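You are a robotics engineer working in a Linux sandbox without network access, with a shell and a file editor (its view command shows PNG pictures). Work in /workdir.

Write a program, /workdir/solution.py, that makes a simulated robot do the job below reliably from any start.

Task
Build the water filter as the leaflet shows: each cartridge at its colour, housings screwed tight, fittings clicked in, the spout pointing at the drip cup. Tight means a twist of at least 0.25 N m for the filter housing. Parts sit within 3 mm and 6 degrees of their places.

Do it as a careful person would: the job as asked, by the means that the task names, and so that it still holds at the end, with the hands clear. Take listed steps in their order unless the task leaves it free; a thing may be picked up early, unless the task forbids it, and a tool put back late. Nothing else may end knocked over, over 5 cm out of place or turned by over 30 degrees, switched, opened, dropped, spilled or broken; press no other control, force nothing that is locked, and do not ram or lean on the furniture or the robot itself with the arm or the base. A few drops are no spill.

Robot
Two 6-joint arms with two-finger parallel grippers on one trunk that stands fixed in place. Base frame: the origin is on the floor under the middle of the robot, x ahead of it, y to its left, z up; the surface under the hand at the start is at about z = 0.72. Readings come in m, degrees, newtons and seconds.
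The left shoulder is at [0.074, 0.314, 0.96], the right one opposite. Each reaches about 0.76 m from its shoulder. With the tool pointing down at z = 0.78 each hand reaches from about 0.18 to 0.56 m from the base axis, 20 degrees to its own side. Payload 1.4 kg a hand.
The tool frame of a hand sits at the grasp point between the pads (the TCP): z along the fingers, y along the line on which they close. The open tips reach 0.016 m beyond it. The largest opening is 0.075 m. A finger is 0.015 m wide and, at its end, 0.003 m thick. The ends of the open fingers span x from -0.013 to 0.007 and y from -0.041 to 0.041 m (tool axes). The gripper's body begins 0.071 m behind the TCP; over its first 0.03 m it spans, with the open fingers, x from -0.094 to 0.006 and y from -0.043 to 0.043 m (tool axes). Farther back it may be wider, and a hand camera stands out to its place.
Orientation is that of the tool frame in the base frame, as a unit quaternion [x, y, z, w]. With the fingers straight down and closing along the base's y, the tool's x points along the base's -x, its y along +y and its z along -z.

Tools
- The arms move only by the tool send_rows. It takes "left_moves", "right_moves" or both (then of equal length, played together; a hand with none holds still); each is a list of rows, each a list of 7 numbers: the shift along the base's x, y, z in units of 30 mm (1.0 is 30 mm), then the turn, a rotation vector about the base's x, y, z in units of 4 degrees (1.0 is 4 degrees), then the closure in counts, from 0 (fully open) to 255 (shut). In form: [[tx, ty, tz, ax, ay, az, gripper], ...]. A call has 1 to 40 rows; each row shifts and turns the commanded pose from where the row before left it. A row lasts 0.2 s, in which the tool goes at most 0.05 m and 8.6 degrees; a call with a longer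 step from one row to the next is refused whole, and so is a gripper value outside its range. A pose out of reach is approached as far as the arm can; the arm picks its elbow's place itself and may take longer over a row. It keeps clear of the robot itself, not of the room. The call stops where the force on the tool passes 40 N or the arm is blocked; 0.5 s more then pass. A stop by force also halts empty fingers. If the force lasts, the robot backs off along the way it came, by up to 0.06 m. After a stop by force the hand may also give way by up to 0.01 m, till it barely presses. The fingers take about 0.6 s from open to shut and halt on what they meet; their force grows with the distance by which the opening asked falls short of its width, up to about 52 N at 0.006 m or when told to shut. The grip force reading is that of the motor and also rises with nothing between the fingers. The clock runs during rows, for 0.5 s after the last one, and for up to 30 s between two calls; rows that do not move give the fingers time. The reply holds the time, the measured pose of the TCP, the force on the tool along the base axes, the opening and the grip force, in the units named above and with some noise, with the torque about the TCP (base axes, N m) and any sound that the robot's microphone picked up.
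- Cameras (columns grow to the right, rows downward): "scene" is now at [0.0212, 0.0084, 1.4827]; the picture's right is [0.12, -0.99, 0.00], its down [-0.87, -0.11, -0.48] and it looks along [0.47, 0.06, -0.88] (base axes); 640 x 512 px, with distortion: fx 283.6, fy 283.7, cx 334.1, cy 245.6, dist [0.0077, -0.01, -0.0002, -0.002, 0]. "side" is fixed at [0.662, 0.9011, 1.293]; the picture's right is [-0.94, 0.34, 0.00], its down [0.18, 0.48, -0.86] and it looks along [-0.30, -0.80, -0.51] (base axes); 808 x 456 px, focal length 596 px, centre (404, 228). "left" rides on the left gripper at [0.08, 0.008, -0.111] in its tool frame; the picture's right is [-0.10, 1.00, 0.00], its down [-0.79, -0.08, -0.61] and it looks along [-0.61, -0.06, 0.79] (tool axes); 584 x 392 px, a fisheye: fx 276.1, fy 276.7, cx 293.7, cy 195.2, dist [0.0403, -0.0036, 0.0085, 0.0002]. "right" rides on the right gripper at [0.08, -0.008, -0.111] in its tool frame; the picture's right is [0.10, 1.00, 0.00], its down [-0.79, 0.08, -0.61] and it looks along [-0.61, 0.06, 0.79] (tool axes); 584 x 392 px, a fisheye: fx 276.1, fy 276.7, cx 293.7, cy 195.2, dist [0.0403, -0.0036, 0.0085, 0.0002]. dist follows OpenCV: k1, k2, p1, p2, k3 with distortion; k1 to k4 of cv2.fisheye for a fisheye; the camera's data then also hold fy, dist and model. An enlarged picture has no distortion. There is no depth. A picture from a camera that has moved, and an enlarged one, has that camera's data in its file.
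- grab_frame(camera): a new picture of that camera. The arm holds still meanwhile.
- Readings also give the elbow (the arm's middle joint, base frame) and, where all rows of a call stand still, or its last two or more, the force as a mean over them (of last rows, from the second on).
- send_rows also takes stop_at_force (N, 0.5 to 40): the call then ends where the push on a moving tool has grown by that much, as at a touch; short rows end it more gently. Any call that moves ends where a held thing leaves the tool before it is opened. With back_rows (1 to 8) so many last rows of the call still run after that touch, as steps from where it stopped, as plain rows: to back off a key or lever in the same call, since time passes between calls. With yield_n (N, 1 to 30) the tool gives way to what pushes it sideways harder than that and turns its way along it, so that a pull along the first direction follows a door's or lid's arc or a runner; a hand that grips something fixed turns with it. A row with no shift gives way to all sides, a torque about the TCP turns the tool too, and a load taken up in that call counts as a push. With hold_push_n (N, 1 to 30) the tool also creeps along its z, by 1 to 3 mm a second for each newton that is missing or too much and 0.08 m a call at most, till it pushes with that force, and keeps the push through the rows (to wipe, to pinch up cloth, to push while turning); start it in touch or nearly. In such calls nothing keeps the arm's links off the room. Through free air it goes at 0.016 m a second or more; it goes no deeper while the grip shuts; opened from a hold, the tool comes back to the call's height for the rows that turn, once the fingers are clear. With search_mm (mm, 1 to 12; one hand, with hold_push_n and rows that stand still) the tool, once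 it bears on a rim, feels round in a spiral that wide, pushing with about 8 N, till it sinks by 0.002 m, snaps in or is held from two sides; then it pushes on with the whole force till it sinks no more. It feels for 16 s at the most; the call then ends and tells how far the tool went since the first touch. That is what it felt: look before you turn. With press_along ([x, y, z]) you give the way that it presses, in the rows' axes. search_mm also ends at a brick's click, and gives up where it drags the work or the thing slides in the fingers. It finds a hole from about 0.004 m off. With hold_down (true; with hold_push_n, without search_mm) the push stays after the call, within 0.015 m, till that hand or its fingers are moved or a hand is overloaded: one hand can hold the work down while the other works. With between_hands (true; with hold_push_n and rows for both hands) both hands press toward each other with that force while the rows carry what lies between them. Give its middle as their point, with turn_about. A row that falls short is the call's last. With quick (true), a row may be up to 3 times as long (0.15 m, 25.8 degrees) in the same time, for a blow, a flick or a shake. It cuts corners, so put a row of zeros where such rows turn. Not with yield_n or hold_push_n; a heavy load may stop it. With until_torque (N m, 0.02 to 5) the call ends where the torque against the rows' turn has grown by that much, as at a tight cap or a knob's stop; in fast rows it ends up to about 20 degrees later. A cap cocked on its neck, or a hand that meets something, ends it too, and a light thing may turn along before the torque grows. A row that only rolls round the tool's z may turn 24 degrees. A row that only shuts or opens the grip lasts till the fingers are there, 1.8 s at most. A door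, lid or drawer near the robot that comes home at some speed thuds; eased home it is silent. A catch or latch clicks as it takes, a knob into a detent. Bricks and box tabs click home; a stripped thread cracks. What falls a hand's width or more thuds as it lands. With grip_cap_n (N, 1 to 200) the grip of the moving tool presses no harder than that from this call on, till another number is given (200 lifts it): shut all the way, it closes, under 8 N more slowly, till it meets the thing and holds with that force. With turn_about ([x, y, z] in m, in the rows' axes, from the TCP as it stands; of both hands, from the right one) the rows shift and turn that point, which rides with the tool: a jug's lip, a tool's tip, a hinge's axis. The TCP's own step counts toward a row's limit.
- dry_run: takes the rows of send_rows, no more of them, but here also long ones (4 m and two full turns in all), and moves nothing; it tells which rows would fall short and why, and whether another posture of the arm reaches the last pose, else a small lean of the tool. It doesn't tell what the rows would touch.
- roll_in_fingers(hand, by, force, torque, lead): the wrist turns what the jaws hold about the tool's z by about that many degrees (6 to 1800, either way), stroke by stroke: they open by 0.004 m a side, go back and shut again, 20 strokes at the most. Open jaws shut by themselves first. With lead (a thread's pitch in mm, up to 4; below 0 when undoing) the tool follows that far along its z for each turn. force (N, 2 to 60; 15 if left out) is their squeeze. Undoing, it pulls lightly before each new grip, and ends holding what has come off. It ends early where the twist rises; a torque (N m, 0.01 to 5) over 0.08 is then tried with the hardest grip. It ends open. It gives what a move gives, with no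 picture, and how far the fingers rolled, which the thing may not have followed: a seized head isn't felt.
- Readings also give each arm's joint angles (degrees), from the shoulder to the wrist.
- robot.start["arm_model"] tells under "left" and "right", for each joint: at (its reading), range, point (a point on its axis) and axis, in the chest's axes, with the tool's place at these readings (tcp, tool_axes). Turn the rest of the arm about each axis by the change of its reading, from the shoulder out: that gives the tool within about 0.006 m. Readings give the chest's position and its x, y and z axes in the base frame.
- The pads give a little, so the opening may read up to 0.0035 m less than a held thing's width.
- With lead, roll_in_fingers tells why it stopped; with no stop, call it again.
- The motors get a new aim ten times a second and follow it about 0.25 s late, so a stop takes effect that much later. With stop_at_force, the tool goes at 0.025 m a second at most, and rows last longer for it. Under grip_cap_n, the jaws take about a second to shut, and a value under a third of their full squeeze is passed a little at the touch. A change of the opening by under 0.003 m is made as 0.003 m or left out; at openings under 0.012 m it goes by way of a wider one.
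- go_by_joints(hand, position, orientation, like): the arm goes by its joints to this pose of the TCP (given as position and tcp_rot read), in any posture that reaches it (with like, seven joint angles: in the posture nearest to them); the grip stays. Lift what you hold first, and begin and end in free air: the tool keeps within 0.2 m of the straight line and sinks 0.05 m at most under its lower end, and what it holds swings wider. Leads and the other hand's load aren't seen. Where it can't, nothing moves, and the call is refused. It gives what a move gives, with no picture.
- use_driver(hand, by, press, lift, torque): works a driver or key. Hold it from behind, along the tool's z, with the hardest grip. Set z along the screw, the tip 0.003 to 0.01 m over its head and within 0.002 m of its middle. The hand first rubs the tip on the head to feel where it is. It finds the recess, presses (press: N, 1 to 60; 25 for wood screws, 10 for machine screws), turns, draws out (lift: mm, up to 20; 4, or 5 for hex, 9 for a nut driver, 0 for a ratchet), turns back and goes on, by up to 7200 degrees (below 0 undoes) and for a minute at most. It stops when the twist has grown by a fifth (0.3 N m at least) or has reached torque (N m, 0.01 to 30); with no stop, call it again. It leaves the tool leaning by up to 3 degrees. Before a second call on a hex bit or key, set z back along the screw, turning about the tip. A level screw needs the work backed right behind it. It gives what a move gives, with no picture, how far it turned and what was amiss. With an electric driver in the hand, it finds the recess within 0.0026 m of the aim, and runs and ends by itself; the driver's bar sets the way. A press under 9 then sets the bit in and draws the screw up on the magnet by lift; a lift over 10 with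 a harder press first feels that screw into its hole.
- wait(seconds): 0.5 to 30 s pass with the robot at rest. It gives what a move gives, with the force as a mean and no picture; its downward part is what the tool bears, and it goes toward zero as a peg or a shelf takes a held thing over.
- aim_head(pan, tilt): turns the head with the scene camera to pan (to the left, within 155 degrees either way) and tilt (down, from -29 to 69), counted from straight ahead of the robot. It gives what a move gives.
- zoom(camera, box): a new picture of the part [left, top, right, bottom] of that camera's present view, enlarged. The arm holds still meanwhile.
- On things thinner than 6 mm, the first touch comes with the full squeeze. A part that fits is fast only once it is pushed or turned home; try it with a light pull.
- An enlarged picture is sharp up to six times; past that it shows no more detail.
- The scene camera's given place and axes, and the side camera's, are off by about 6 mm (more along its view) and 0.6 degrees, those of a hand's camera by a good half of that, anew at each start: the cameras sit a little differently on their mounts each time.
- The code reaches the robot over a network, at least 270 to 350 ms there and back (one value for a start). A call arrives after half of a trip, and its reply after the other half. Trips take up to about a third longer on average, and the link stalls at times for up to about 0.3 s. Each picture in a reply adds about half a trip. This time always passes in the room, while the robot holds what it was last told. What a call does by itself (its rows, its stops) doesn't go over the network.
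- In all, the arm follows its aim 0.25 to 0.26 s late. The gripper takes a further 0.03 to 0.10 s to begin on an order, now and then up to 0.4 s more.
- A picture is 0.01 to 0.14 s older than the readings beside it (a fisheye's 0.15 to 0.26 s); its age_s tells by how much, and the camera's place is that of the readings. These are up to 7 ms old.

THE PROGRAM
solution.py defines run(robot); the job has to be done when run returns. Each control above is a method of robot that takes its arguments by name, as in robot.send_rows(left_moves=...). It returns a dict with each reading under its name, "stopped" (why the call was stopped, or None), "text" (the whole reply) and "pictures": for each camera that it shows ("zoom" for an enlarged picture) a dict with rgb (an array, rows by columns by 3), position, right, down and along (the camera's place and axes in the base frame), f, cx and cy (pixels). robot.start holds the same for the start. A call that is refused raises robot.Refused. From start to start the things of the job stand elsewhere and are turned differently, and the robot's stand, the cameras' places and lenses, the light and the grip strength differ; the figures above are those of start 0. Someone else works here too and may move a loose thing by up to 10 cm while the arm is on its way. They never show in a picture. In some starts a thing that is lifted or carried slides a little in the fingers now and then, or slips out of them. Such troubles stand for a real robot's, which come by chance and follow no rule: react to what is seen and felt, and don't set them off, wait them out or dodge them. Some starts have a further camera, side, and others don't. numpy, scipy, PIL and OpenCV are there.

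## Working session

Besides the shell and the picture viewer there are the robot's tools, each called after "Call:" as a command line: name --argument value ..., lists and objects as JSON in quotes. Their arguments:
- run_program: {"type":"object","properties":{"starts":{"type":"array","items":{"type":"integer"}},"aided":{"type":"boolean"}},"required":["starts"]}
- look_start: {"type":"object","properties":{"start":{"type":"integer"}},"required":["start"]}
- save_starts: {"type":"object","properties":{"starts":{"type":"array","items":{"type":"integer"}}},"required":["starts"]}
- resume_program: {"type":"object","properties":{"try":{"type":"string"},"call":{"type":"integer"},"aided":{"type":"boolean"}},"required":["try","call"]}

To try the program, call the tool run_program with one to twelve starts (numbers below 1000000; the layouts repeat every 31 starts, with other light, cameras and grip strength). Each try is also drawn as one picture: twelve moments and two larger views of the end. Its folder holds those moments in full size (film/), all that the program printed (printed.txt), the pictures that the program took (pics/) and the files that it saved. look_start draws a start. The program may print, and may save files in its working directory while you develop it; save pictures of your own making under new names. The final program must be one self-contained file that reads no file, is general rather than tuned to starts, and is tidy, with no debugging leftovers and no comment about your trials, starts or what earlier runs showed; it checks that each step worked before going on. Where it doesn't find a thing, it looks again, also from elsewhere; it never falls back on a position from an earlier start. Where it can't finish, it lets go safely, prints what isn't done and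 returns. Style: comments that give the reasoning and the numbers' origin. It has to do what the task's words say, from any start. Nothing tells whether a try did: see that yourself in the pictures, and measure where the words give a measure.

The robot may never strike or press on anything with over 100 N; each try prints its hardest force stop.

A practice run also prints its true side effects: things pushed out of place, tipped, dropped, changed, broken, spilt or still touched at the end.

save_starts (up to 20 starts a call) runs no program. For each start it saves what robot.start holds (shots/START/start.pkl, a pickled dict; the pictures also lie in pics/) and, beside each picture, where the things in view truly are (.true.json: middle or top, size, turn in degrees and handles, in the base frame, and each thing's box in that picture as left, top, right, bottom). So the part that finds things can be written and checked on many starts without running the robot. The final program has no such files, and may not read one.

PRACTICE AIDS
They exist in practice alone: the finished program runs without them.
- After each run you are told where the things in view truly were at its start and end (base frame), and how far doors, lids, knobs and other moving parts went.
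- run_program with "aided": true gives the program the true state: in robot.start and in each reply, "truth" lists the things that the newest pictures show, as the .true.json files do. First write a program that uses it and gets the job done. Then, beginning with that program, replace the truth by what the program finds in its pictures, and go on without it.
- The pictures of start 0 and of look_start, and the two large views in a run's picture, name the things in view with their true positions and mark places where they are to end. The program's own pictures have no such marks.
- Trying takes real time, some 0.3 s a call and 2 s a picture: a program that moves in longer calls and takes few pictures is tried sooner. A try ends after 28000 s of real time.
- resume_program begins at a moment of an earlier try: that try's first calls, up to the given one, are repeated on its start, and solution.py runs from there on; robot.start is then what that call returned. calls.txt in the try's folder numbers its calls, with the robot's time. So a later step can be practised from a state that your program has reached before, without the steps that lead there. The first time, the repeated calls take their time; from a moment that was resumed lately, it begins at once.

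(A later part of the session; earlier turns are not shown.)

```bash
cd /workdir; cat src/a_geom.py src/b_kin.py src/c_fit.py
```

```text
import cv2
import numpy as np
from scipy.spatial.transform import Rotation

MM = 0.001
DEG = np.pi / 180
X, Y, Z = np.eye(3)
inv = np.linalg.inv


def rot(vector):
    """Rotation matrix of a rotation vector."""
    return cv2.Rodrigues(np.asarray(vector, float))[0]


def rotvec(R):
    return Rotation.from_matrix(R).as_rotvec()


def pose(R=None, p=(0, 0, 0)):
    T = np.eye(4)
    if R is not None:
        T[:3, :3] = R
    T[:3, 3] = p
    return T


def apply(T, points):
    return np.asarray(points, float) @ T[:3, :3].T + T[:3, 3]


def shifted(T, d):
    return pose(T[:3, :3], T[:3, 3] + d)


def turned(T, vector, about):
    """T turned by a rotation vector about a point."""
    R = rot(vector)
    return pose(R @ T[:3, :3], about + R @ (T[:3, 3] - about))


def nudged(T, d):
    """T shifted by d[:3] and turned about its own origin by d[3:]."""
    return pose(rot(d[3:]) @ T[:3, :3], T[:3, 3] + d[:3])


def difference(A, B):
    """The nudge that takes B to A."""
    return np.r_[A[:3, 3] - B[:3, 3], rotvec(A[:3, :3] @ B[:3, :3].T)]


def norm(v):
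    return float(np.linalg.norm(v))


def unit(v):
    v = np.asarray(v, float)
    return v / np.maximum(np.linalg.norm(v, axis=-1, keepdims=True), 1e-12)


def swing(a, b):
    """The shortest rotation vector that takes direction a to direction b."""
    axis = np.cross(a, b)
    return unit(axis) * np.arctan2(norm(axis), np.dot(a, b))


def wrap(angle, period=2 * np.pi):
    return (angle + period / 2) % period - period / 2


def heading(v):
    return float(np.arctan2(v[1], v[0]))


def skew(v):
    return np.array([[0, -v[2], v[1]], [v[2], 0, -v[0]], [-v[1], v[0], 0]])


def spread(shift, turn):
    """Covariance of a nudge from standard deviations (one each, or one per axis)."""
    return np.diag(np.r_[np.ones(3) * shift, np.ones(3) * turn] ** 2 + 1e-14)
from a_geom import *

# ----------------------------------------------------------------------------------------------
# Kinematics (link lengths and ranges from robot.start["arm_model"], the same for both arms)
# ----------------------------------------------------------------------------------------------
# Angles: waist, shoulder, elbow, wrist pitch, wrist yaw, roll; all zero with the upper arm upright
# and the forearm and tool pointing ahead. Every function takes stacks of angles or poses.
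SIDE = {"left": 1.0, "right": -1.0}
AXES = (2, 1, 1, 1, 2, 0)
LINKS = np.array([[.02, 0, 0], [0, 0, .264], [.245, 0, .06], [.074, 0, 0], [0, 0, 0], [.1663, 0, -.044]])
TOOL = np.array([[0, 0, 1.0], [0, 1, 0], [-1, 0, 0]])
# The elbow is straight at -76 degrees and the wrist locks at a yaw of 90: both ranges stop short.
LOW = np.array([-140, -88, -58, -88, -82, -118]) * DEG
HIGH = np.array([140, 118, 85, 88, 82, 118]) * DEG


def waist(hand):
    return np.array([0.06, 0.3 * SIDE[hand], 0.96])


def spin(axis, angle):
    """Rotation matrices about a coordinate axis."""
    angle = np.asarray(angle, float)
    R = np.zeros(angle.shape + (3, 3))
    i, j = (axis + 1) % 3, (axis + 2) % 3
    R[..., axis, axis] = 1
    R[..., i, i] = R[..., j, j] = np.cos(angle)
    R[..., j, i] = np.sin(angle)
    R[..., i, j] = -R[..., j, i]
    return R


def poses(R, p):
    shape = np.broadcast_shapes(np.shape(R)[:-2], np.shape(p)[:-1])
    T = np.zeros(shape + (4, 4))
    T[..., :3, :3], T[..., :3, 3], T[..., 3, 3] = R, p, 1
    return T


def chain(hand, q):
    """Tool pose, and each joint's place and frame."""
    q = np.asarray(q, float)
    p, R = np.broadcast_to(waist(hand), q.shape[:-1] + (3,)), np.eye(3)
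    places, frames = [], []
    for k in range(6):
        R = R @ spin(AXES[k], q[..., k])
        places.append(p)
        frames.append(R)
        p = p + R @ LINKS[k]
    return poses(R @ TOOL, p), np.stack(places, -2), np.stack(frames, -3)


def forward(hand, q):
    return chain(hand, q)[0]


def backward(hand, T):
    """Joint angles for a tool pose, with the elbow up; NaN where it is out of reach."""
    R = T[..., :3, :3] @ TOOL.T
    wrist = T[..., :3, 3] - R @ LINKS[5] - waist(hand)
    q0 = np.arctan2(wrist[..., 1], wrist[..., 0])
    M = spin(2, -q0) @ R
    pitch = np.arctan2(-M[..., 2, 0], M[..., 0, 0])
    r = np.hypot(wrist[..., 0], wrist[..., 1]) - LINKS[0, 0] - LINKS[3, 0] * np.cos(pitch)
    z = wrist[..., 2] + LINKS[3, 0] * np.sin(pitch)
    d, upper, fore = np.hypot(r, z), norm(LINKS[1]), norm(LINKS[2])
    with np.errstate(invalid="ignore"):
        q1 = np.arctan2(r, z) - np.arccos((d * d + upper ** 2 - fore ** 2) / (2 * d * upper))
        bend = np.arccos((d * d - upper ** 2 - fore ** 2) / (2 * upper * fore))
    q2 = bend - np.arctan2(LINKS[2, 0], LINKS[2, 2])
    return np.stack([q0, q1, q2, wrap(pitch - q1 - q2), np.arcsin(np.clip(M[..., 1, 0], -1, 1)),
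                     np.arctan2(-M[..., 1, 2], M[..., 1, 1])], -1)


def jacobian(hand, q, point):
    """Shift of a point riding with the tool, and the tool's turn, for a turn of each joint."""
    _, places, frames = chain(hand, q)
    axes = frames[np.arange(6), :, AXES]
    return np.vstack([np.cross(axes, point - places).T, axes.T])


def weight_torques(hand, q):
    """Rough torque of the arm's own weight on each joint (N m); only its shape over q matters."""
    T, places, frames = chain(hand, q)
    axes = frames[np.arange(6), :, AXES]
    torques = np.zeros(6)
    for centre, mass, last in (((places[1] + places[2]) / 2, 1.1, 1), ((places[2] + places[3]) / 2, 0.7, 2),
                               (places[4], 0.45, 3), ((places[5] + T[:3, 3]) / 2, 1.0, 5)):
        lever = centre - places[:last + 1]
        torques[:last + 1] -= 9.81 * mass * (axes[:last + 1, 0] * lever[:, 1] - axes[:last + 1, 1] * lever[:, 0])
    return torques


def attitude(bearing, lean, roll=0.0):
    """The tool pointing down, leant toward a bearing (the camera goes low), then rolled."""
    return spin(2, bearing) @ spin(1, np.pi / 2 - np.asarray(lean)) @ TOOL @ spin(2, roll)
from a_geom import *

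# ----------------------------------------------------------------------------------------------
# Fitting a known shape to the edges in a picture
# ----------------------------------------------------------------------------------------------
# Edges are looked for in log RGB, where a step is the same under any light or colour cast. Each
# edge of a shape names the mix of channels that is higher on its inner side; ANY takes both signs.
NONE, ANY, BRIGHT, DARK, BLUE, RED, ORANGE, GREEN, YELLOW = range(9)
MIXES = np.array([[0, 0, 0], [1 / 3, 1 / 3, 1 / 3], [1 / 3, 1 / 3, 1 / 3], [-1 / 3, -1 / 3, -1 / 3],
                  [-1, 0, 1], [1, -1, 0], [1, 0, -1], [-.5, 1, -.5], [.5, .5, -1]], np.float32)
HALF_STEP = 0.15    # a step of this height counts half as much as a perfect one
WHITE, BLACK, NAVY, GLASS, CLAY, RUBBER, LEAF, BRASS, BARS, METAL = range(10)   # colours of surfaces


class Shape:
    """Edges and solids of a thing in its own frame; all lengths are given in mm."""

    def __init__(self, spacing=3.0, pitch=12.0, stretch=(0, 0)):
        self.spacing, self.pitch = spacing, pitch   # between edge points, and between skin points
        self.stretch = np.array([*stretch, 0])
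        self.rows = []      # point, tangent, inner side, two face normals, mix as outline / as crease
        self.flanks = []    # rings on round walls: their outline depends on the viewpoint
        self.boxes = []
        self.drums = []
        self.skin = []      # point, normal and colour of places on the solids
        self.clarity = 1.0  # the share of its edges that a good picture shows
        self.twins = []     # displacements at which most of its edges meet others of them

    def edge(self, points, tangent, inner, face1, face2, outline, crease):
        columns = [np.broadcast_to(np.asarray(a, float), points.shape)
                   for a in (points * MM, tangent, inner, face1, face2)]
        self.rows.append(np.hstack(columns + [np.tile([outline, crease], (len(points), 1))]))

    def line(self, p, q, face1, face2, outline, crease=NONE, inner=None):
        p, q = np.array(p, float), np.array(q, float)
        n = max(2, int(round(norm(q - p) / self.spacing)))
        points = p + (np.arange(n)[:, None] + 0.5) / n * (q - p)
        inner = -(np.array(face1) + face2) if inner is None else inner
        self.edge(points, unit(q - p), inner, face1, face2, outline, crease)

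    def patch(self, x0, x1, y0, y1, z, mix):
        """A coloured rectangle on a level face."""
        for p, q, inner in (((x0, y0), (x1, y0), Y), ((x0, y1), (x1, y1), -Y),
                            ((x0, y0), (x0, y1), X), ((x1, y0), (x1, y1), -X)):
            self.line((*p, z), (*q, z), Z, Z, NONE, mix, inner)

    def rim(self, r, z, face1, face2, outline, crease, inner, at=(0, 0)):
        """A circle between two faces; their normals and the inner side are (radial, axial) pairs.
        With a stretch, its quarters are pulled apart into a rectangle with round corners."""
        n = 4 * max(2, int(round(np.pi / 2 * r / self.spacing)))
        a = (np.arange(n) + 0.5) * 2 * np.pi / n
        radial = np.stack([np.cos(a), np.sin(a), 0 * a], 1)
        centres = np.sign(radial) * self.stretch
        for out in (X, Y, -X, -Y):
            side = np.abs(np.cross(Z, out)) * self.stretch
            count = int(round(2 * norm(side) / self.spacing))
            radial = np.vstack([radial, np.tile(out, (count, 1))])
            centres = np.vstack([centres, out * self.stretch + np.outer(np.linspace(-1, 1, count), side)])
        face1, face2, inner = (v[0] * radial + v[1] * Z for v in (face1, face2, inner))
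        self.edge([*at, z] + centres + r * radial, np.cross(Z, radial), inner, face1, face2, outline, crease)

    def top_rim(self, r, z, wall, outline, crease, at=(0, 0)):
        """The rim of a top face, outer (wall 1) or inner (wall -1); the mixes are those of the top."""
        self.rim(r, z, (0, 1), (wall, 0), outline, crease, (-wall, 0), at)

    def band(self, r, z, mix, toward):
        """A change of colour round a wall; the mix lies above (toward 1) or below (-1) it."""
        self.rim(r, z, (1, 0), (1, 0), NONE, mix, (0, toward))

    def flank(self, p, q, r0, r1, mix):
        """A round wall between two points of its axis."""
        p, q = np.array(p, float), np.array(q, float)
        n = max(2, int(round(norm(q - p) / self.spacing)))
        for s in (np.arange(n) + 0.5) / n:
            self.flanks.append([*(p + s * (q - p)) * MM, *unit(q - p), (r0 + s * (r1 - r0)) * MM, mix])

    def lathe(self, mix, *profile):
        """The outline of a turned profile of (r, z) points that has the material on its left."""
        points = np.array(profile, float)
        normals = unit(np.diff(points, axis=0))[:, ::-1] * [1, -1]
        for (r, z), before, after in zip(points[1:], normals, normals[1:]):
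            if before[0] * after[1] > before[1] * after[0]:
                self.rim(r, z, before, after, mix, NONE, -(before + after))
        for (r0, z0), (r1, z1), normal in zip(points, points[1:], normals):
            if normal[0] > 0.9 and z1 - z0 > 2 and not self.stretch.any():
                self.flank((0, 0, z0), (0, 0, z1), r0, r1, mix)
            elif normal[0] > 0.9 and z1 - z0 > 2:
                for a in np.arange(15, 360, 30) * DEG:
                    before, out, after = (rot(Z * (a + k * 15 * DEG)) @ X for k in (-1, 0, 1))
                    foot = np.sign(out) * self.stretch + r0 * out
                    self.line(foot + Z * z0, foot + Z * z1, before, after, mix)

    def outline_box(self, x, y, z0, z1, mix, corner=0.0):
        """The outline of an upright box with half widths x and y, leaving out its round corners."""
        for s in (1, -1):
            for z, cap in ((z0, -Z), (z1, Z)):
                self.line((corner - x, s * y, z), (x - corner, s * y, z), cap, s * Y, mix)
                self.line((s * x, corner - y, z), (s * x, y - corner, z), cap, s * X, mix)
            for t in (1, -1):
                u, v = s * (x - 0.3 * corner), t * (y - 0.3 * corner)
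                self.line((u, v, z0), (u, v, z1), s * X, t * Y, mix)

    def box(self, low, high, colour=None):
        low, high = np.array(low, float), np.array(high, float)
        self.boxes.append((low * MM, high * MM))
        if colour is not None:
            for axis in range(3):
                for end, sign in ((low, -1), (high, 1)):
                    ticks = [[end[k]] if k == axis else self.ticks(low[k], high[k]) for k in range(3)]
                    self.paint(np.stack(np.meshgrid(*ticks), -1).reshape(-1, 3), sign * np.eye(3)[axis], colour)

    def drum(self, r, z0, z1, colour=None, bore=0.0, at=(0, 0)):
        self.drums.append((*np.multiply([*at, bore, r, z0, z1], MM), colour != GLASS))
        if colour is not None:
            circles = [(r, z, 1, 0) for z in self.ticks(z0, z1)]
            circles += [(s, z, 0, up) for s in self.ticks(bore, r) for z, up in ((z0, -1), (z1, 1))]
            for s, z, out, up in circles:
                a = np.linspace(0, 2 * np.pi, max(3, int(6.3 * s / self.pitch)), endpoint=False)
                radial = np.stack([np.cos(a), np.sin(a), 0 * a], 1)
                self.paint([*at, z] + s * radial, out * radial + up * Z, colour)

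    def ticks(self, low, high):
        n = max(1, int(round((high - low) / self.pitch)))
        return low + (np.arange(n) + 0.5) / n * (high - low)

    def paint(self, points, normals, colour):
        self.skin.append(np.column_stack([points * MM, np.broadcast_to(normals, points.shape),
                                          np.full(len(points), colour)]))

    def close(self):
        self.rows = np.vstack(self.rows + [np.zeros((0, 17))])
        self.flanks = np.array(self.flanks).reshape(-1, 8)
        self.skin = np.vstack(self.skin + [np.zeros((0, 7))])
        ends = [end for box in self.boxes for end in box]
        ends += [(x + s * r, y + s * r, z) for x, y, _, r, z0, z1, _ in self.drums for s, z in ((-1, z0), (1, z1))]
        self.corners = np.stack(np.meshgrid(*zip(np.min(ends, 0), np.max(ends, 0))), -1).reshape(-1, 3)
        self.centre = self.corners.mean(0)
        return self

    def distance(self, points):
        """Distance of points (own frame) from the solids; negative inside them."""
        beyond = [np.maximum(low - points, points - high) for low, high in self.boxes]
        for x, y, bore, r, z0, z1, _ in self.drums:
            s, z = np.hypot(points[:, 0] - x, points[:, 1] - y), points[:, 2]
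            beyond.append(np.stack([np.maximum(s - r, bore - s) if bore else s - r, np.maximum(z0 - z, z - z1)], 1))
        return np.min([np.sqrt((np.maximum(b, 0) ** 2).sum(1)) + np.minimum(b.max(1), 0) for b in beyond], 0)

    def hides(self, eye, points, grow, glass=False):
        """Which points lie behind the solids, grown by `grow`, as seen from the eye (own frame)."""
        d = points - eye
        d = np.where(np.abs(d) < 1e-9, 1e-9, d)
        hidden = np.zeros(len(points), bool)
        for low, high in self.boxes:
            t0, t1 = (low - grow - eye) / d, (high + grow - eye) / d
            enter, leave = np.minimum(t0, t1).max(1), np.maximum(t0, t1).min(1)
            hidden |= (enter < leave) & (enter < 1) & (leave > 0)
        a = d[:, 0] ** 2 + d[:, 1] ** 2
        for x, y, bore, r, z0, z1, opaque in self.drums:
            if not (opaque or glass):
                continue
            hollow = bore > r / 2       # a thin wall counts as the surface along its middle
            ox, oy = eye[0] - x, eye[1] - y
            b = ox * d[:, 0] + oy * d[:, 1]
            square = b * b - a * (ox * ox + oy * oy - ((r + bore) / 2 if hollow else r + grow) ** 2)
            root = np.sqrt(np.maximum(square, 0))
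            t0, t1 = (-b - root) / a, (-b + root) / a
            s0, s1 = (z0 - grow - eye[2]) / d[:, 2], (z1 + grow - eye[2]) / d[:, 2]
            s0, s1 = np.maximum(np.minimum(s0, s1), 0), np.minimum(np.maximum(s0, s1), 1)
            if hollow:
                hidden |= (square > 0) & (((t0 > s0) & (t0 < s1)) | ((t1 > s0) & (t1 < s1)))
            else:
                hidden |= (square > 0) & (np.maximum(t0, s0) < np.minimum(t1, s1))
        return hidden

    def seen_from(self, eye):
        """Points, tangents, inner sides and mixes of the edges, and which of them face the eye."""
        rows = self.rows
        toward = unit(eye - rows[:, :3])
        facing = [(toward * rows[:, k:k + 3]).sum(1) for k in (9, 12)]
        both = (facing[0] > 0.12) & (facing[1] > 0.12)
        one = facing[0] * facing[1] < 0
        mix = np.where(both, rows[:, 16], np.where(one, rows[:, 15], NONE))
        parts = [(rows[:, :3], rows[:, 3:6], rows[:, 6:9], mix)]
        if len(self.flanks):
            centre, axis, r, mix = np.split(self.flanks, [3, 6, 7], axis=1)
            across = eye - centre
            across -= axis * (across * axis).sum(1, keepdims=True)
            cosine = np.minimum(r / np.linalg.norm(across, axis=1, keepdims=True), 1)
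            across = unit(across)
            for side in (1, -1):
                out = across * cosine + side * np.cross(axis, across) * np.sqrt(1 - cosine ** 2)
                parts.append((centre + r * out, axis, -out, mix[:, 0]))
        points, tangents, inner, mix = (np.concatenate(c) for c in zip(*parts))
        end_on = np.abs((unit(points - eye) * tangents).sum(1)) > 0.95
        shown = (mix != NONE) & ~end_on & ~self.hides(eye, points, -0.5 * MM, glass=True)
        return points, tangents, inner, mix.astype(int), shown


class View:
    """An undistorted picture and the pose (right, down, along) of its camera."""

    def __init__(self, picture, T):
        self.rgb = picture["rgb"]
        self.f = picture["f"]
        self.centre = np.array([picture["cx"], picture["cy"]]) - 0.5
        self.size = np.array(self.rgb.shape[1::-1])
        self.T = T
        self.covers = []    # (shape, pose, margin) of what may stand in front of other things
        self.free = np.ones(self.rgb.shape[:2], np.uint8)       # zero where the fingers are
        self.log = np.log(self.rgb.astype(np.float32) + 12)     # the offset tames noise in the dark
        self.slopes, self.masks = {}, {}

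    @property
    def eye(self):
        return self.T[:3, 3]

    def project(self, points):
        c = (np.asarray(points, float) - self.eye) @ self.T[:3, :3]
        return c[..., :2] / np.maximum(c[..., 2:], 1e-3) * self.f + self.centre

    def rays(self, pixels):
        xy = (np.asarray(pixels, float) - self.centre) / self.f
        return np.concatenate([xy, np.ones_like(xy[..., :1])], -1) @ self.T[:3, :3].T

    def at_height(self, pixels, z):
        d = self.rays(pixels)
        return self.eye + d * (z - self.eye[2]) / np.minimum(d[..., 2:], -0.02)

    def shows(self, points, margin=2):
        """Which points lie in the picture with nothing known in front of them."""
        u = self.project(points)
        shown = np.all((u > margin) & (u < self.size - 1 - margin), axis=1)
        shown[shown] = self.free[tuple(np.clip(u[shown], 0, self.size - 1)[:, ::-1].astype(int).T)] > 0
        for shape, T, grow in self.covers:
            back = inv(T)
            shown[shown] = ~shape.hides(apply(back, self.eye), apply(back, points[shown]), grow)
        return shown

    def slope(self, level):
        """Gradients at a level of the image pyramid, scaled to read as the height of a step."""
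        if level not in self.slopes:
            image = self.log
            for _ in range(level):
                image = cv2.pyrDown(image)
            image = cv2.GaussianBlur(image, (0, 0), 0.8)
            self.slopes[level] = [cv2.Sobel(image, -1, i, 1 - i, scale=0.4) for i in (1, 0)]
        return self.slopes[level]


class Outline:
    """The edges of a shape as a view should show them, and how a nudge of the shape moves them."""

    def __init__(self, view, shape, T, most=400):
        points, tangents, inner, mix, shown = shape.seen_from(apply(inv(T), view.eye))
        points = apply(T, points)
        self.possible = int(shown.sum())
        shown[shown] = view.shows(points[shown])
        self.index = np.flatnonzero(shown)
        self.count = len(self.index)
        if self.count > most:
            self.index = self.index[np.linspace(0, self.count - 1, most).astype(int)]
        points, self.mix = points[self.index], mix[self.index]
        self.view = view
        self.pixels = view.project(points)
        R = view.T[:3, :3]
        depth = (points - view.eye) @ R[:, 2]
        xy = (self.pixels - view.centre) / view.f
        move = (R.T[None, :2] - xy[:, :, None] * R[:, 2]) * (view.f / depth)[:, None, None]
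        along, inward = (np.einsum("nij,nj->ni", move, v[self.index] @ T[:3, :3].T)
                         for v in (tangents, inner))
        normal = unit(along)[:, ::-1] * [1, -1]
        self.normal = normal * np.where((normal * inward).sum(1) < 0, -1, 1)[:, None]
        # The shapes are good to about 0.2 mm, which is more than a pixel in a close view.
        self.grain = max(1.0, 0.2 * MM * view.f / np.median(depth)) if self.count else 1.0
        self.motion = np.concatenate([move, np.cross((points - T[:3, 3])[:, None], move)], 2)

    def steps(self, pixels, level):
        """Height of the expected step at the given places (one row of them for each edge point)."""
        grid = (pixels / 2 ** level).astype(np.float32)
        mixes = MIXES[self.mix]
        step = sum(np.einsum("nkc,nc->nk", cv2.remap(g, grid, None, cv2.INTER_LINEAR),
                             mixes * self.normal[:, i:i + 1].astype(np.float32))
                   for i, g in enumerate(self.view.slope(level)))
        return np.where((self.mix == ANY)[:, None], np.abs(step), np.maximum(step, 0))

    def match(self, reach):
        """Distance to the best edge across each edge point, and how clear that edge is."""
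        level = int(np.clip(np.log2(reach / 4), 0, 3))
        offsets = np.linspace(-reach - 2 ** level, reach + 2 ** level, 25)
        step = self.steps(self.pixels[:, None] + offsets[:, None] * self.normal[:, None], level)
        peak = (step[:, 1:-1] >= step[:, :-2]) & (step[:, 1:-1] > step[:, 2:])
        clear = step[:, 1:-1] / (step[:, 1:-1] + HALF_STEP) * peak
        k = np.argmax(clear * np.exp(-(offsets[1:-1] / reach) ** 2), axis=1)
        n = np.arange(len(k))
        left, top, right = step[n, k], step[n, k + 1], step[n, k + 2]
        between = np.clip(0.5 * (left - right) / np.minimum(left - 2 * top + right, -1e-6), -1, 1)
        return offsets[k + 1] + between * (offsets[1] - offsets[0]), clear[n, k]


class Fit:
    """A fitted pose T with its covariance; `support` is the share of edges found where it puts them."""

    def __init__(self, T, cov, support=0.0, count=0, share=0.0):
        self.T, self.cov, self.support, self.count, self.share = T, cov, support, count, share


def search(view, shape, T, cov):
    """Coarse stage of a fit: random nudges drawn ever closer round the best ones so far."""
    draw = np.random.default_rng(0)
    prior, information = T, inv(cov)
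    for _ in range(7):
        outline = Outline(view, shape, T, most=120)
        if outline.count < 8:
            break
        width = np.sqrt(np.einsum("nia,ab,nib->", outline.motion, cov, outline.motion) / len(outline.mix))
        if width < 1.5:
            break
        nudges = draw.standard_normal((500, 6)) @ np.linalg.cholesky(cov).T
        nudges[0] = 0
        pixels = outline.pixels[:, None] + (outline.motion @ nudges.T).transpose(0, 2, 1)
        step = outline.steps(pixels, int(np.clip(np.log2(width / 3), 0, 3)))
        total = nudges + difference(T, prior)
        score = (step / (step + 2 * HALF_STEP)).mean(0) - 0.002 * ((total @ information) * total).sum(1)
        best = nudges[np.argsort(-score)[:12]]
        T = nudged(T, best[:3].mean(0))
        cov = 0.2 * cov + 0.8 * np.cov(best.T)
    return T


def fit(view, shape, prior, cov):
    """The pose near the prior (uncertain by cov) at which the shape's edges meet those of the picture."""
    found = refine(view, shape, search(view, shape, prior, cov), prior, cov)
    return max([found] + [refine(view, shape, found.T @ twin, prior, cov) for twin in shape.twins],
               key=lambda f: f.support)


def refine(view, shape, T, prior, cov):
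    """Fine stage of a fit: robust least squares on the distances to the nearest edges."""
    information = inv(cov)
    for reach in (6, 4, 3, 2, 2):
        outline = Outline(view, shape, T)
        if outline.count < 8:
            return Fit(prior, cov)
        reach *= outline.grain
        gap, clear = outline.match(reach)
        J = np.einsum("ni,nia->na", outline.normal, outline.motion)
        away = difference(T, prior)
        d = np.zeros(6)
        for _ in range(4):
            # Neighbouring points err together, so all of them count as about 60 readings to 0.5 px.
            weight = clear / (1 + ((gap - J @ d) / (0.35 * reach)) ** 2) * min(1, 60 / len(gap))
            weight /= (0.5 * outline.grain) ** 2
            total = (J.T * weight) @ J + information
            d = np.linalg.solve(total, (J.T * weight) @ gap - information @ away)
        T = nudged(T, d)
    found = (np.abs(gap - J @ d) < 1.2 * outline.grain) & (clear > 0.25)
    return Fit(T, inv(total), float(found.mean()) / shape.clarity, outline.count, outline.count / outline.possible)
```

```bash
cd /workdir; cat src/d_shapes.py
```

```text
from b_kin import *
from c_fit import *

# ----------------------------------------------------------------------------------------------
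# The things of the job. Sizes (mm) are those at which the edges meet close pictures of them.
# ----------------------------------------------------------------------------------------------
TABLE = 0.72
COLLAR_X, COLLAR_Y, DECK, COLLAR_TOP, POST_TOP = (-88, 0, 88), 30, 35.3, 52.9, 59.9
SOCKET_Y, SHELF, FRAME_X, FRAME_Y, FRAME_TOP = -49.9, 13.5, -37, -50.55, 18.6
SOCKETS = {"nipple": (-112, 32.05, 5.25), "spout": (45, 44.05, 6.25), "knob": (112, 32.05, 5.25)}  # x, top, bore
STEM, SPOUT_STEM, CAP_TOP, PIN_TOP, BLOCK_TOP = 14, 18.2, 105, 115, 23.1


def base_shape():
    s = Shape(3, 20)
    for x, mix, colour in zip(COLLAR_X, (BLUE, DARK, ORANGE), (NAVY, BLACK, CLAY)):
        s.patch(x - 24, x + 24, -16.4, -3.3, DECK + 0.7, mix)
        s.paint(np.array([[x + u, v, DECK] for u in range(-18, 19, 4) for v in (-13, -10, -7)]), Z, colour)
        s.top_rim(20.95, COLLAR_TOP, -1, BRIGHT, BRIGHT, (x, COLLAR_Y))
        s.top_rim(3.64, POST_TOP, 1, NONE, BRIGHT, (x, COLLAR_Y))
        s.drum(24.1, DECK, COLLAR_TOP, bore=20.8, at=(x, COLLAR_Y))
        s.drum(5, DECK, POST_TOP - 1, at=(x, COLLAR_Y))
    for x, top, bore in SOCKETS.values():
        s.top_rim(bore, top - 1, -1, BRIGHT, BRIGHT, (x, SOCKET_Y))
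        s.top_rim(10.9, top, 1, ANY, BRIGHT, (x, SOCKET_Y))
        s.flank((x, SOCKET_Y, SHELF + 3), (x, SOCKET_Y, top), 10.9, 10.9, DARK)
        s.drum(10.9, SHELF, top - 1, at=(x, SOCKET_Y))
    s.spacing = 6
    s.line((-135, 79.6, 34), (135, 79.6, 34), Z, Y, BRIGHT)
    s.line((-135, -79.7, 12.9), (135, -79.7, 12.9), Z, -Y, BRIGHT)
    middle = np.array([FRAME_X, FRAME_Y, FRAME_TOP])
    for k in (1, -1):
        s.line((k * 139.5, -15, 34), (k * 139.5, 75, 34), Z, k * X, BRIGHT)
        s.line((k * 139.5, -75, 12.9), (k * 139.5, -25, 12.9), Z, k * X, BRIGHT)
        s.line(middle + (k * 40.1, -22, 0), middle + (k * 40.1, 22, 0), Z, -k * X, BRIGHT, BRIGHT, k * X)
        s.line(middle + (-36, k * 25.7, 0), middle + (36, k * 25.7, 0), Z, -k * Y, BRIGHT, BRIGHT, k * Y)
    s.paint(np.array([[x, y, z] for x in range(-130, 131, 20) for y, z in ((70, DECK), (-65, SHELF))]), Z, WHITE)
    s.box((-139, -20, 0), (139, 79, DECK))
    s.box((-139, -79, 0), (139, 0, SHELF - 1))
    return s.close()


def ring_shape():
    s = Shape(2.5, 8)
    s.lathe(RED, (24.4, 3.15), (24.4, .85), (25.25, 0), (27.7, 0), (28.55, .85), (28.55, 3.15), (27.7, 4),
            (25.25, 4), (24.4, 3.15), (24.4, .85))
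    s.drum(28.5, 0, 4, RUBBER, bore=24.4)
    return s.close()


def cartridge_shape(mix, colour):
    s = Shape(2.5)
    s.flank((0, 0, 7), (0, 0, 98), 18.2, 18.2, mix)
    s.band(18.2, 7, mix, 1)
    s.band(18.8, 97.9, mix, -1)
    s.top_rim(18.85, CAP_TOP, 1, ANY, ANY)
    s.rim(18.8, 0, (0, -1), (1, 0), ANY, NONE, (-1, 1))
    s.flank((0, 0, CAP_TOP + 1), (0, 0, PIN_TOP - 2), 4.85, 4.85, ANY)
    s.top_rim(3.7, PIN_TOP, 1, NONE, BRIGHT)
    s.drum(18, 0, 7)
    s.drum(18, 7, 98, colour)
    s.drum(18.7, 98, CAP_TOP, WHITE)
    s.drum(4.3, CAP_TOP, PIN_TOP)
    return s.close()


def disc_shape():
    s = Shape(2, 9)
    s.lathe(GREEN, (0, 0), (21.95, 0), (22.75, .8), (22.75, 9), (21.95, 9.8), (0, 9.8))
    s.top_rim(5.6, 9.3, -1, BRIGHT, BRIGHT)
    s.drum(22.75, 0, 9.3, LEAF, bore=5.6)
    return s.close()


def housing_shape():
    s = Shape(3, 14)
    s.lathe(BLUE, (24.8, 0), (28.65, 0), (28.65, 22.7), (26.7, 22.7))
    s.lathe(BLUE, (26.7, 24), (26.7, 110), (26.2, 119), (23.2, 125), (17, 129), (0, 130))
    s.rim(24.8, 0, (0, -1), (-1, 0), NONE, BRIGHT, (1, 0))
    s.top_rim(28.65, 22.7, 1, NONE, ANY)
    s.drum(26.7, 22, 116, GLASS)
    s.drum(22, 116, 129, GLASS)
    s.pitch, s.clarity = 7, 0.8
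    s.drum(28.6, 0, 21.8, NAVY, bore=24.8)
    return s.close()


def cup_shape():
    s = Shape(2.5, stretch=(35.1, 20.6))
    s.lathe(DARK, (-5, 0), (1.2, 0), (2.55, .36), (3.55, 1.35), (3.9, 2.7), (3.9, 18.7), (3.35, 20), (2.05, 20.55),
            (-5, 20.55))
    for k in (1, -1):
        s.line((-33, k * 21.75, 20.05), (33, k * 21.75, 20.05), Z, -k * Y, BRIGHT, BRIGHT, k * Y)
        s.line((k * 36.6, -19, 20.05), (k * 36.6, 19, 20.05), Z, -k * X, BRIGHT, BRIGHT, k * X)
        s.box((-37, k * 23 - 1.4, 1), (37, k * 23 + 1.4, 19.5), BLACK)
        s.box((k * 37.6 - 1.4, -22.5, 1), (k * 37.6 + 1.4, 22.5, 19.5), BLACK)
    return s.close()


def grid_shape():
    s = Shape(3.1)
    bars = np.linspace(-33.05, 33.05, 8)
    for k in (1, -1):
        s.line((-35, k * 20.4, 12), (35, k * 20.4, 12), Z, k * Y, BRIGHT, BRIGHT, -k * Y)
        s.line((-35, k * 20.4, 0), (35, k * 20.4, 0), -Z, k * Y, ANY)
        s.line((k * 2.95, -8, 25.9), (k * 2.95, 8, 25.9), Z, k * X, ANY, BRIGHT, -k * X)
        s.line((-2, k * 8.9, 25.9), (2, k * 8.9, 25.9), Z, k * Y, ANY, BRIGHT, -k * Y)
        for x in bars:
            s.line((x + k * 1.94, -16, 11.85), (x + k * 1.94, 16, 11.85), Z, k * X, BRIGHT, BRIGHT, -k * X)
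        for x in bars[:-1]:
            s.line((x + 3, k * 16.7, 12), (x + 6.4, k * 16.7, 12), Z, -k * Y, BRIGHT, BRIGHT, k * Y)
        s.box((-35, k * 18.4 - 2, 0), (35, k * 18.4 + 2, 12), METAL)
    s.box((-35, -17, 9), (35, 17, 11.8), BARS)
    s.box((-2.95, -8.9, 12), (2.95, 8.9, 25.9))
    s.twins = [pose(None, X * k * (bars[1] - bars[0]) * MM) for k in (1, -1)]
    return s.close()


def stem(s, r, length):
    """The stem of a fitting; its shoulder is the fitting's origin."""
    s.lathe(ANY, (0, -length), (r - 1, -length), (r, 1 - length), (r, -0.5))
    s.drum(r - 0.3, 0.3 - length, 0, METAL)


def knob_shape():
    s = Shape(1.5, 7)
    stem(s, 5, STEM)
    s.lathe(BLUE, (5, 0), (13.93, 0), (13.93, 18.9), (11.6, 22.2), (0, 22.2))
    s.drum(13.93, 0, 18.9, NAVY)
    s.drum(11.6, 18.9, 22.2, NAVY)
    return s.close()


def nipple_shape():
    s = Shape(1.5, 6)
    stem(s, 5, STEM)
    s.lathe(YELLOW, (5, 0), (10, 0), (10, 22), (5.9, 25), (5.9, 30), (7, 31), (4.9, 38.3), (0, 38.3))
    s.drum(10, 0, 22, BRASS)
    s.drum(5.3, 22, 38, BRASS)
    return s.close()


def spout_shape():
    """The outlet lies along x."""
    s = Shape(2)
    stem(s, 6.15, SPOUT_STEM)
    bend = [(28.4 - 28.4 * np.cos(a), 0, 85 + 28.4 * np.sin(a)) for a in np.linspace(0, np.pi, 13)]
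    path = [(0, 0, 28)] + bend + [(56.8, 0, 70)]
    for p, q in zip(path, path[1:]):
        s.flank(p, q, 4.7, 4.7, ANY)
    s.rim(9.7, 22.6, (0.7, 0.7), (1, 0), ANY, ANY, (-1, 0))
    s.flank((0, 0, 1), (0, 0, 21), 9.7, 9.7, ANY)
    s.rim(9.7, 0, (0, -1), (1, 0), ANY, NONE, (-1, 1))
    s.drum(9.7, 0, 22.6, METAL)
    s.drum(4.7, 22.6, 88, METAL)
    s.drum(4.7, 70, 88, METAL, at=(56.8, 0))
    for p in bend[1::2]:
        s.box(np.subtract(p, 3.5), np.add(p, 3.5), METAL)
    s.clarity = 0.85
    return s.close()


def block_shape():
    s = Shape(4)
    for k in (1, -1):
        s.line((-98.4, k * 20, BLOCK_TOP), (98.4, k * 20, BLOCK_TOP), Z, k * Y, ANY, BRIGHT, -k * Y)
        s.line((k * 98.4, -20, BLOCK_TOP), (k * 98.4, 20, BLOCK_TOP), Z, k * X, ORANGE, BRIGHT, -k * X)
        s.top_rim(5.55, BLOCK_TOP, -1, BRIGHT, BRIGHT, (k * 75.3, 0))
    s.outline_box(100.2, 30, 0, 2.8, ORANGE)
    s.box((-98.4, -20, 0), (98.4, 20, BLOCK_TOP), CLAY)
    s.box((-100.2, -30, 0), (100.2, 30, 2.8))
    return s.close()


def rack_shape():
    s = Shape(6)
    s.outline_box(124, 17.5, 0, 4, ORANGE)
    s.box((-124, -17.5, 0), (124, 17.5, 4), CLAY)
    for k in (1, -1):
        s.patch(-124, 124, 12 * k - 3, 12 * k + 3, 12, BRIGHT)
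        s.box((-124, 12 * k - 3, 4), (124, 12 * k + 3, 12))
    return s.close()


def leaflet_shape():
    """The board stands along z and faces -x; its stand is behind it."""
    s = Shape(8, 40)
    for p, q, out in (((-211, 1), (211, 1), -Z), ((-211, 302), (211, 302), Z),
                      ((-211, 1), (-211, 302), -Y), ((211, 1), (211, 302), Y)):
        s.line((0, *p), (0, *q), -X, -X, NONE, BRIGHT, -out)
    s.paint(np.array([[0, y, z] for y in range(-200, 201, 40) for z in (5, 105, 295)]), -X, WHITE)
    s.box((0, -211, 0), (60, 211, 302))
    return s.close()


def table_shape():
    """Its origin is the front corner by the side wall; the gaps at the walls look dark."""
    s = Shape(8)
    for p, q, inner in (((0, 0), (580, 0), Y), ((0, 0), (0, 1000), X), ((580, 0), (580, 1000), -X)):
        s.line((*p, 0), (*q, 0), Z, Z, NONE, BRIGHT, inner)
    s.box((0, 0, -30), (580, 2000, 0))
    return s.close()


def finger_shape(opening):
    """Edges of the fingers that their own camera sees, in the tool frame."""
    s = Shape(1.5)
    h, face = opening / MM / 2 + 0.3, (0.6, 0, -0.8)
    for k in (1, -1):
        for p, q, inner in (((-9.1, 0, 13), (-32.1, 0, -20), k * Y), ((5.6, 3.23, 12), (7.6, 5.52, -10), -k * Y),
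                            ((7.6, 9.49, -22), (8.6, 16.78, -42), -k * Y), ((5, 0.8, 16), (5, 2.05, 16), -Z)):
            s.line(*((x, k * (h + y), z) for x, y, z in (p, q)), face, face, NONE, DARK, inner)
    s.box((-30, -1, -60), (-28, 1, -58))
    return s.close()


# Grips are poses of the TCP in the thing's frame. The pads' place that takes the thing lies at the
# very tip for low things and deeper for tall ones, which need a long line of contact.
TIP, PAD = np.array([-1.5, 0, 11]) * MM, np.array([-4, 0, 1]) * MM


class Grip:
    """cost: how ill it suits the final placing; infinite if it only serves to move the thing about."""

    def __init__(self, point, width, lean, bearing=0, anchor=TIP, cost=0.0, roll=0):
        R = attitude(bearing * DEG, lean * DEG, roll * DEG)
        self.T = pose(R, np.multiply(point, MM) - R @ anchor)
        self.width, self.cost = width * MM, cost


def low_grips(x, y, z, width, bearing=0, cost=0.0):
    """Grips at any useful lean whose fingertips reach down to height z."""
    return [Grip((x, y, z + 5 * np.cos(lean * DEG) + 6 * abs(np.sin(lean * DEG))), width, lean, bearing, cost=cost)
            for lean in range(-20, 61, 10)]


def side_grips(heights, width, anchor, least=np.inf):
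    """Grips across a round thing that stands or lies. Under a lean of `least` the camera would not
    see past the thing to where it is to go. Leans near 55 suit both a lying and a standing thing."""
    return [Grip((0, 0, z), width, lean, anchor=anchor,
                 cost=max(0, (least + 20 - lean) / 30) if least <= lean <= 90 else np.inf)
            for z in heights for lean in (-130, -110, -90, -70, -50, -20, 0, 20, 30, 40, 50, 55, 60, 70, 80, 90, 110, 130)]


def end_grips(low, high):
    """Grips on the two ends of a short thing, for when its sides are barred."""
    return [Grip((0, 0, (low + high) / 2), high - low, 90, cost=np.inf, roll=roll) for roll in (90, -90)]


def standing(height=0.0):
    return pose(None, Z * height * MM)


def lying(radius):
    return pose(spin(1, np.pi / 2), Z * radius * MM)


class Kind:
    """colour: that by which it is spotted; rests: the ways it can lie on the table; turns: how many
    turns about its z look alike; squeeze and weight in N."""

    def __init__(self, name, shape, colour=None, rests=(), turns=1, grips=(), squeeze=0.0, weight=0.1):
        self.name, self.shape, self.colour, self.rests = name, shape, colour, rests
        self.grips, self.squeeze, self.weight = grips, squeeze, weight
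        self.turns = poses(spin(2, np.arange(turns) * 2 * np.pi / turns), np.zeros(3))
        self.round = turns == ROUND


ROUND = 36
TABLE_TOP = Kind("table", table_shape())
LEAFLET = Kind("leaflet", leaflet_shape(), rests=[pose(spin(1, 28 * DEG))])
BASE = Kind("base", base_shape(), NAVY, [standing(0.7)])
BLOCK = Kind("block", block_shape(), CLAY, [standing()], 2)
RACK = Kind("rack", rack_shape(), CLAY, [standing()], 2)
# A ring squashes at the lightest squeeze across it, so it is taken by its wall.
RING = Kind("seal ring", ring_shape(), RUBBER, [standing()], ROUND,
            low_grips(0, 26.5, 0.7, 4.1) + low_grips(0, -26.5, 0.7, 4.1), 20)
CARTRIDGES = [Kind(name + " cartridge", cartridge_shape(mix, colour), colour, [standing(), lying(18.7)], ROUND,
                   side_grips((60, 80), 36, PAD, 30), 25, 1.0)
              for name, mix, colour in (("sediment", BLUE, NAVY), ("carbon", DARK, BLACK), ("ceramic", ORANGE, CLAY))]
DISC = Kind("spacer disc", disc_shape(), LEAF, [standing()], ROUND, low_grips(0, 0, 2, 45.5), 20)
HOUSING = Kind("housing", housing_shape(), NAVY, [standing(), lying(28.65)], ROUND,
               side_grips((75, 100), 53.4, PAD, 40) + side_grips((45, 90), 53.4, TIP), 25, 1.0)
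CUP = Kind("drip cup", cup_shape(), BLACK, [standing()], 2,
           low_grips(0, 0, 9, 49) + low_grips(0, 22.9, 8, 3.2, cost=0.3) + low_grips(0, -22.9, 8, 3.2, cost=0.3)
           + low_grips(37.5, 0, 8, 3.2, 90, 0.3) + low_grips(-37.5, 0, 8, 3.2, 90, 0.3), 12)
GRID = Kind("drip grid", grid_shape(), BARS, [standing()], 2,
            low_grips(0, 0, 15, 5.9, 90) + low_grips(0, 0, 15, 17.8, cost=0.4), 20)
KNOB = Kind("knob", knob_shape(), NAVY, [lying(13.93)], ROUND,
            side_grips([12], 27.9, TIP, 20) + side_grips([-9], 10, TIP) + end_grips(-STEM, 22.2), 45)
NIPPLE = Kind("inlet nipple", nipple_shape(), BRASS, [lying(10)], ROUND,
              side_grips([15], 20, TIP, 20) + side_grips([-9], 10, TIP) + end_grips(-STEM, 38.3), 45)
SPOUT = Kind("spout", spout_shape(), None, [], 1,
             [Grip((0, 0, z), 9.8, lean, bearing, PAD, cost + abs(np.sin(bearing * DEG)) / 2)
              for z, cost in ((50, 0), (75, 0.1), (92, 0.6)) for lean in range(-20, 71, 10) for bearing in range(0, 360, 30)], 50)
```

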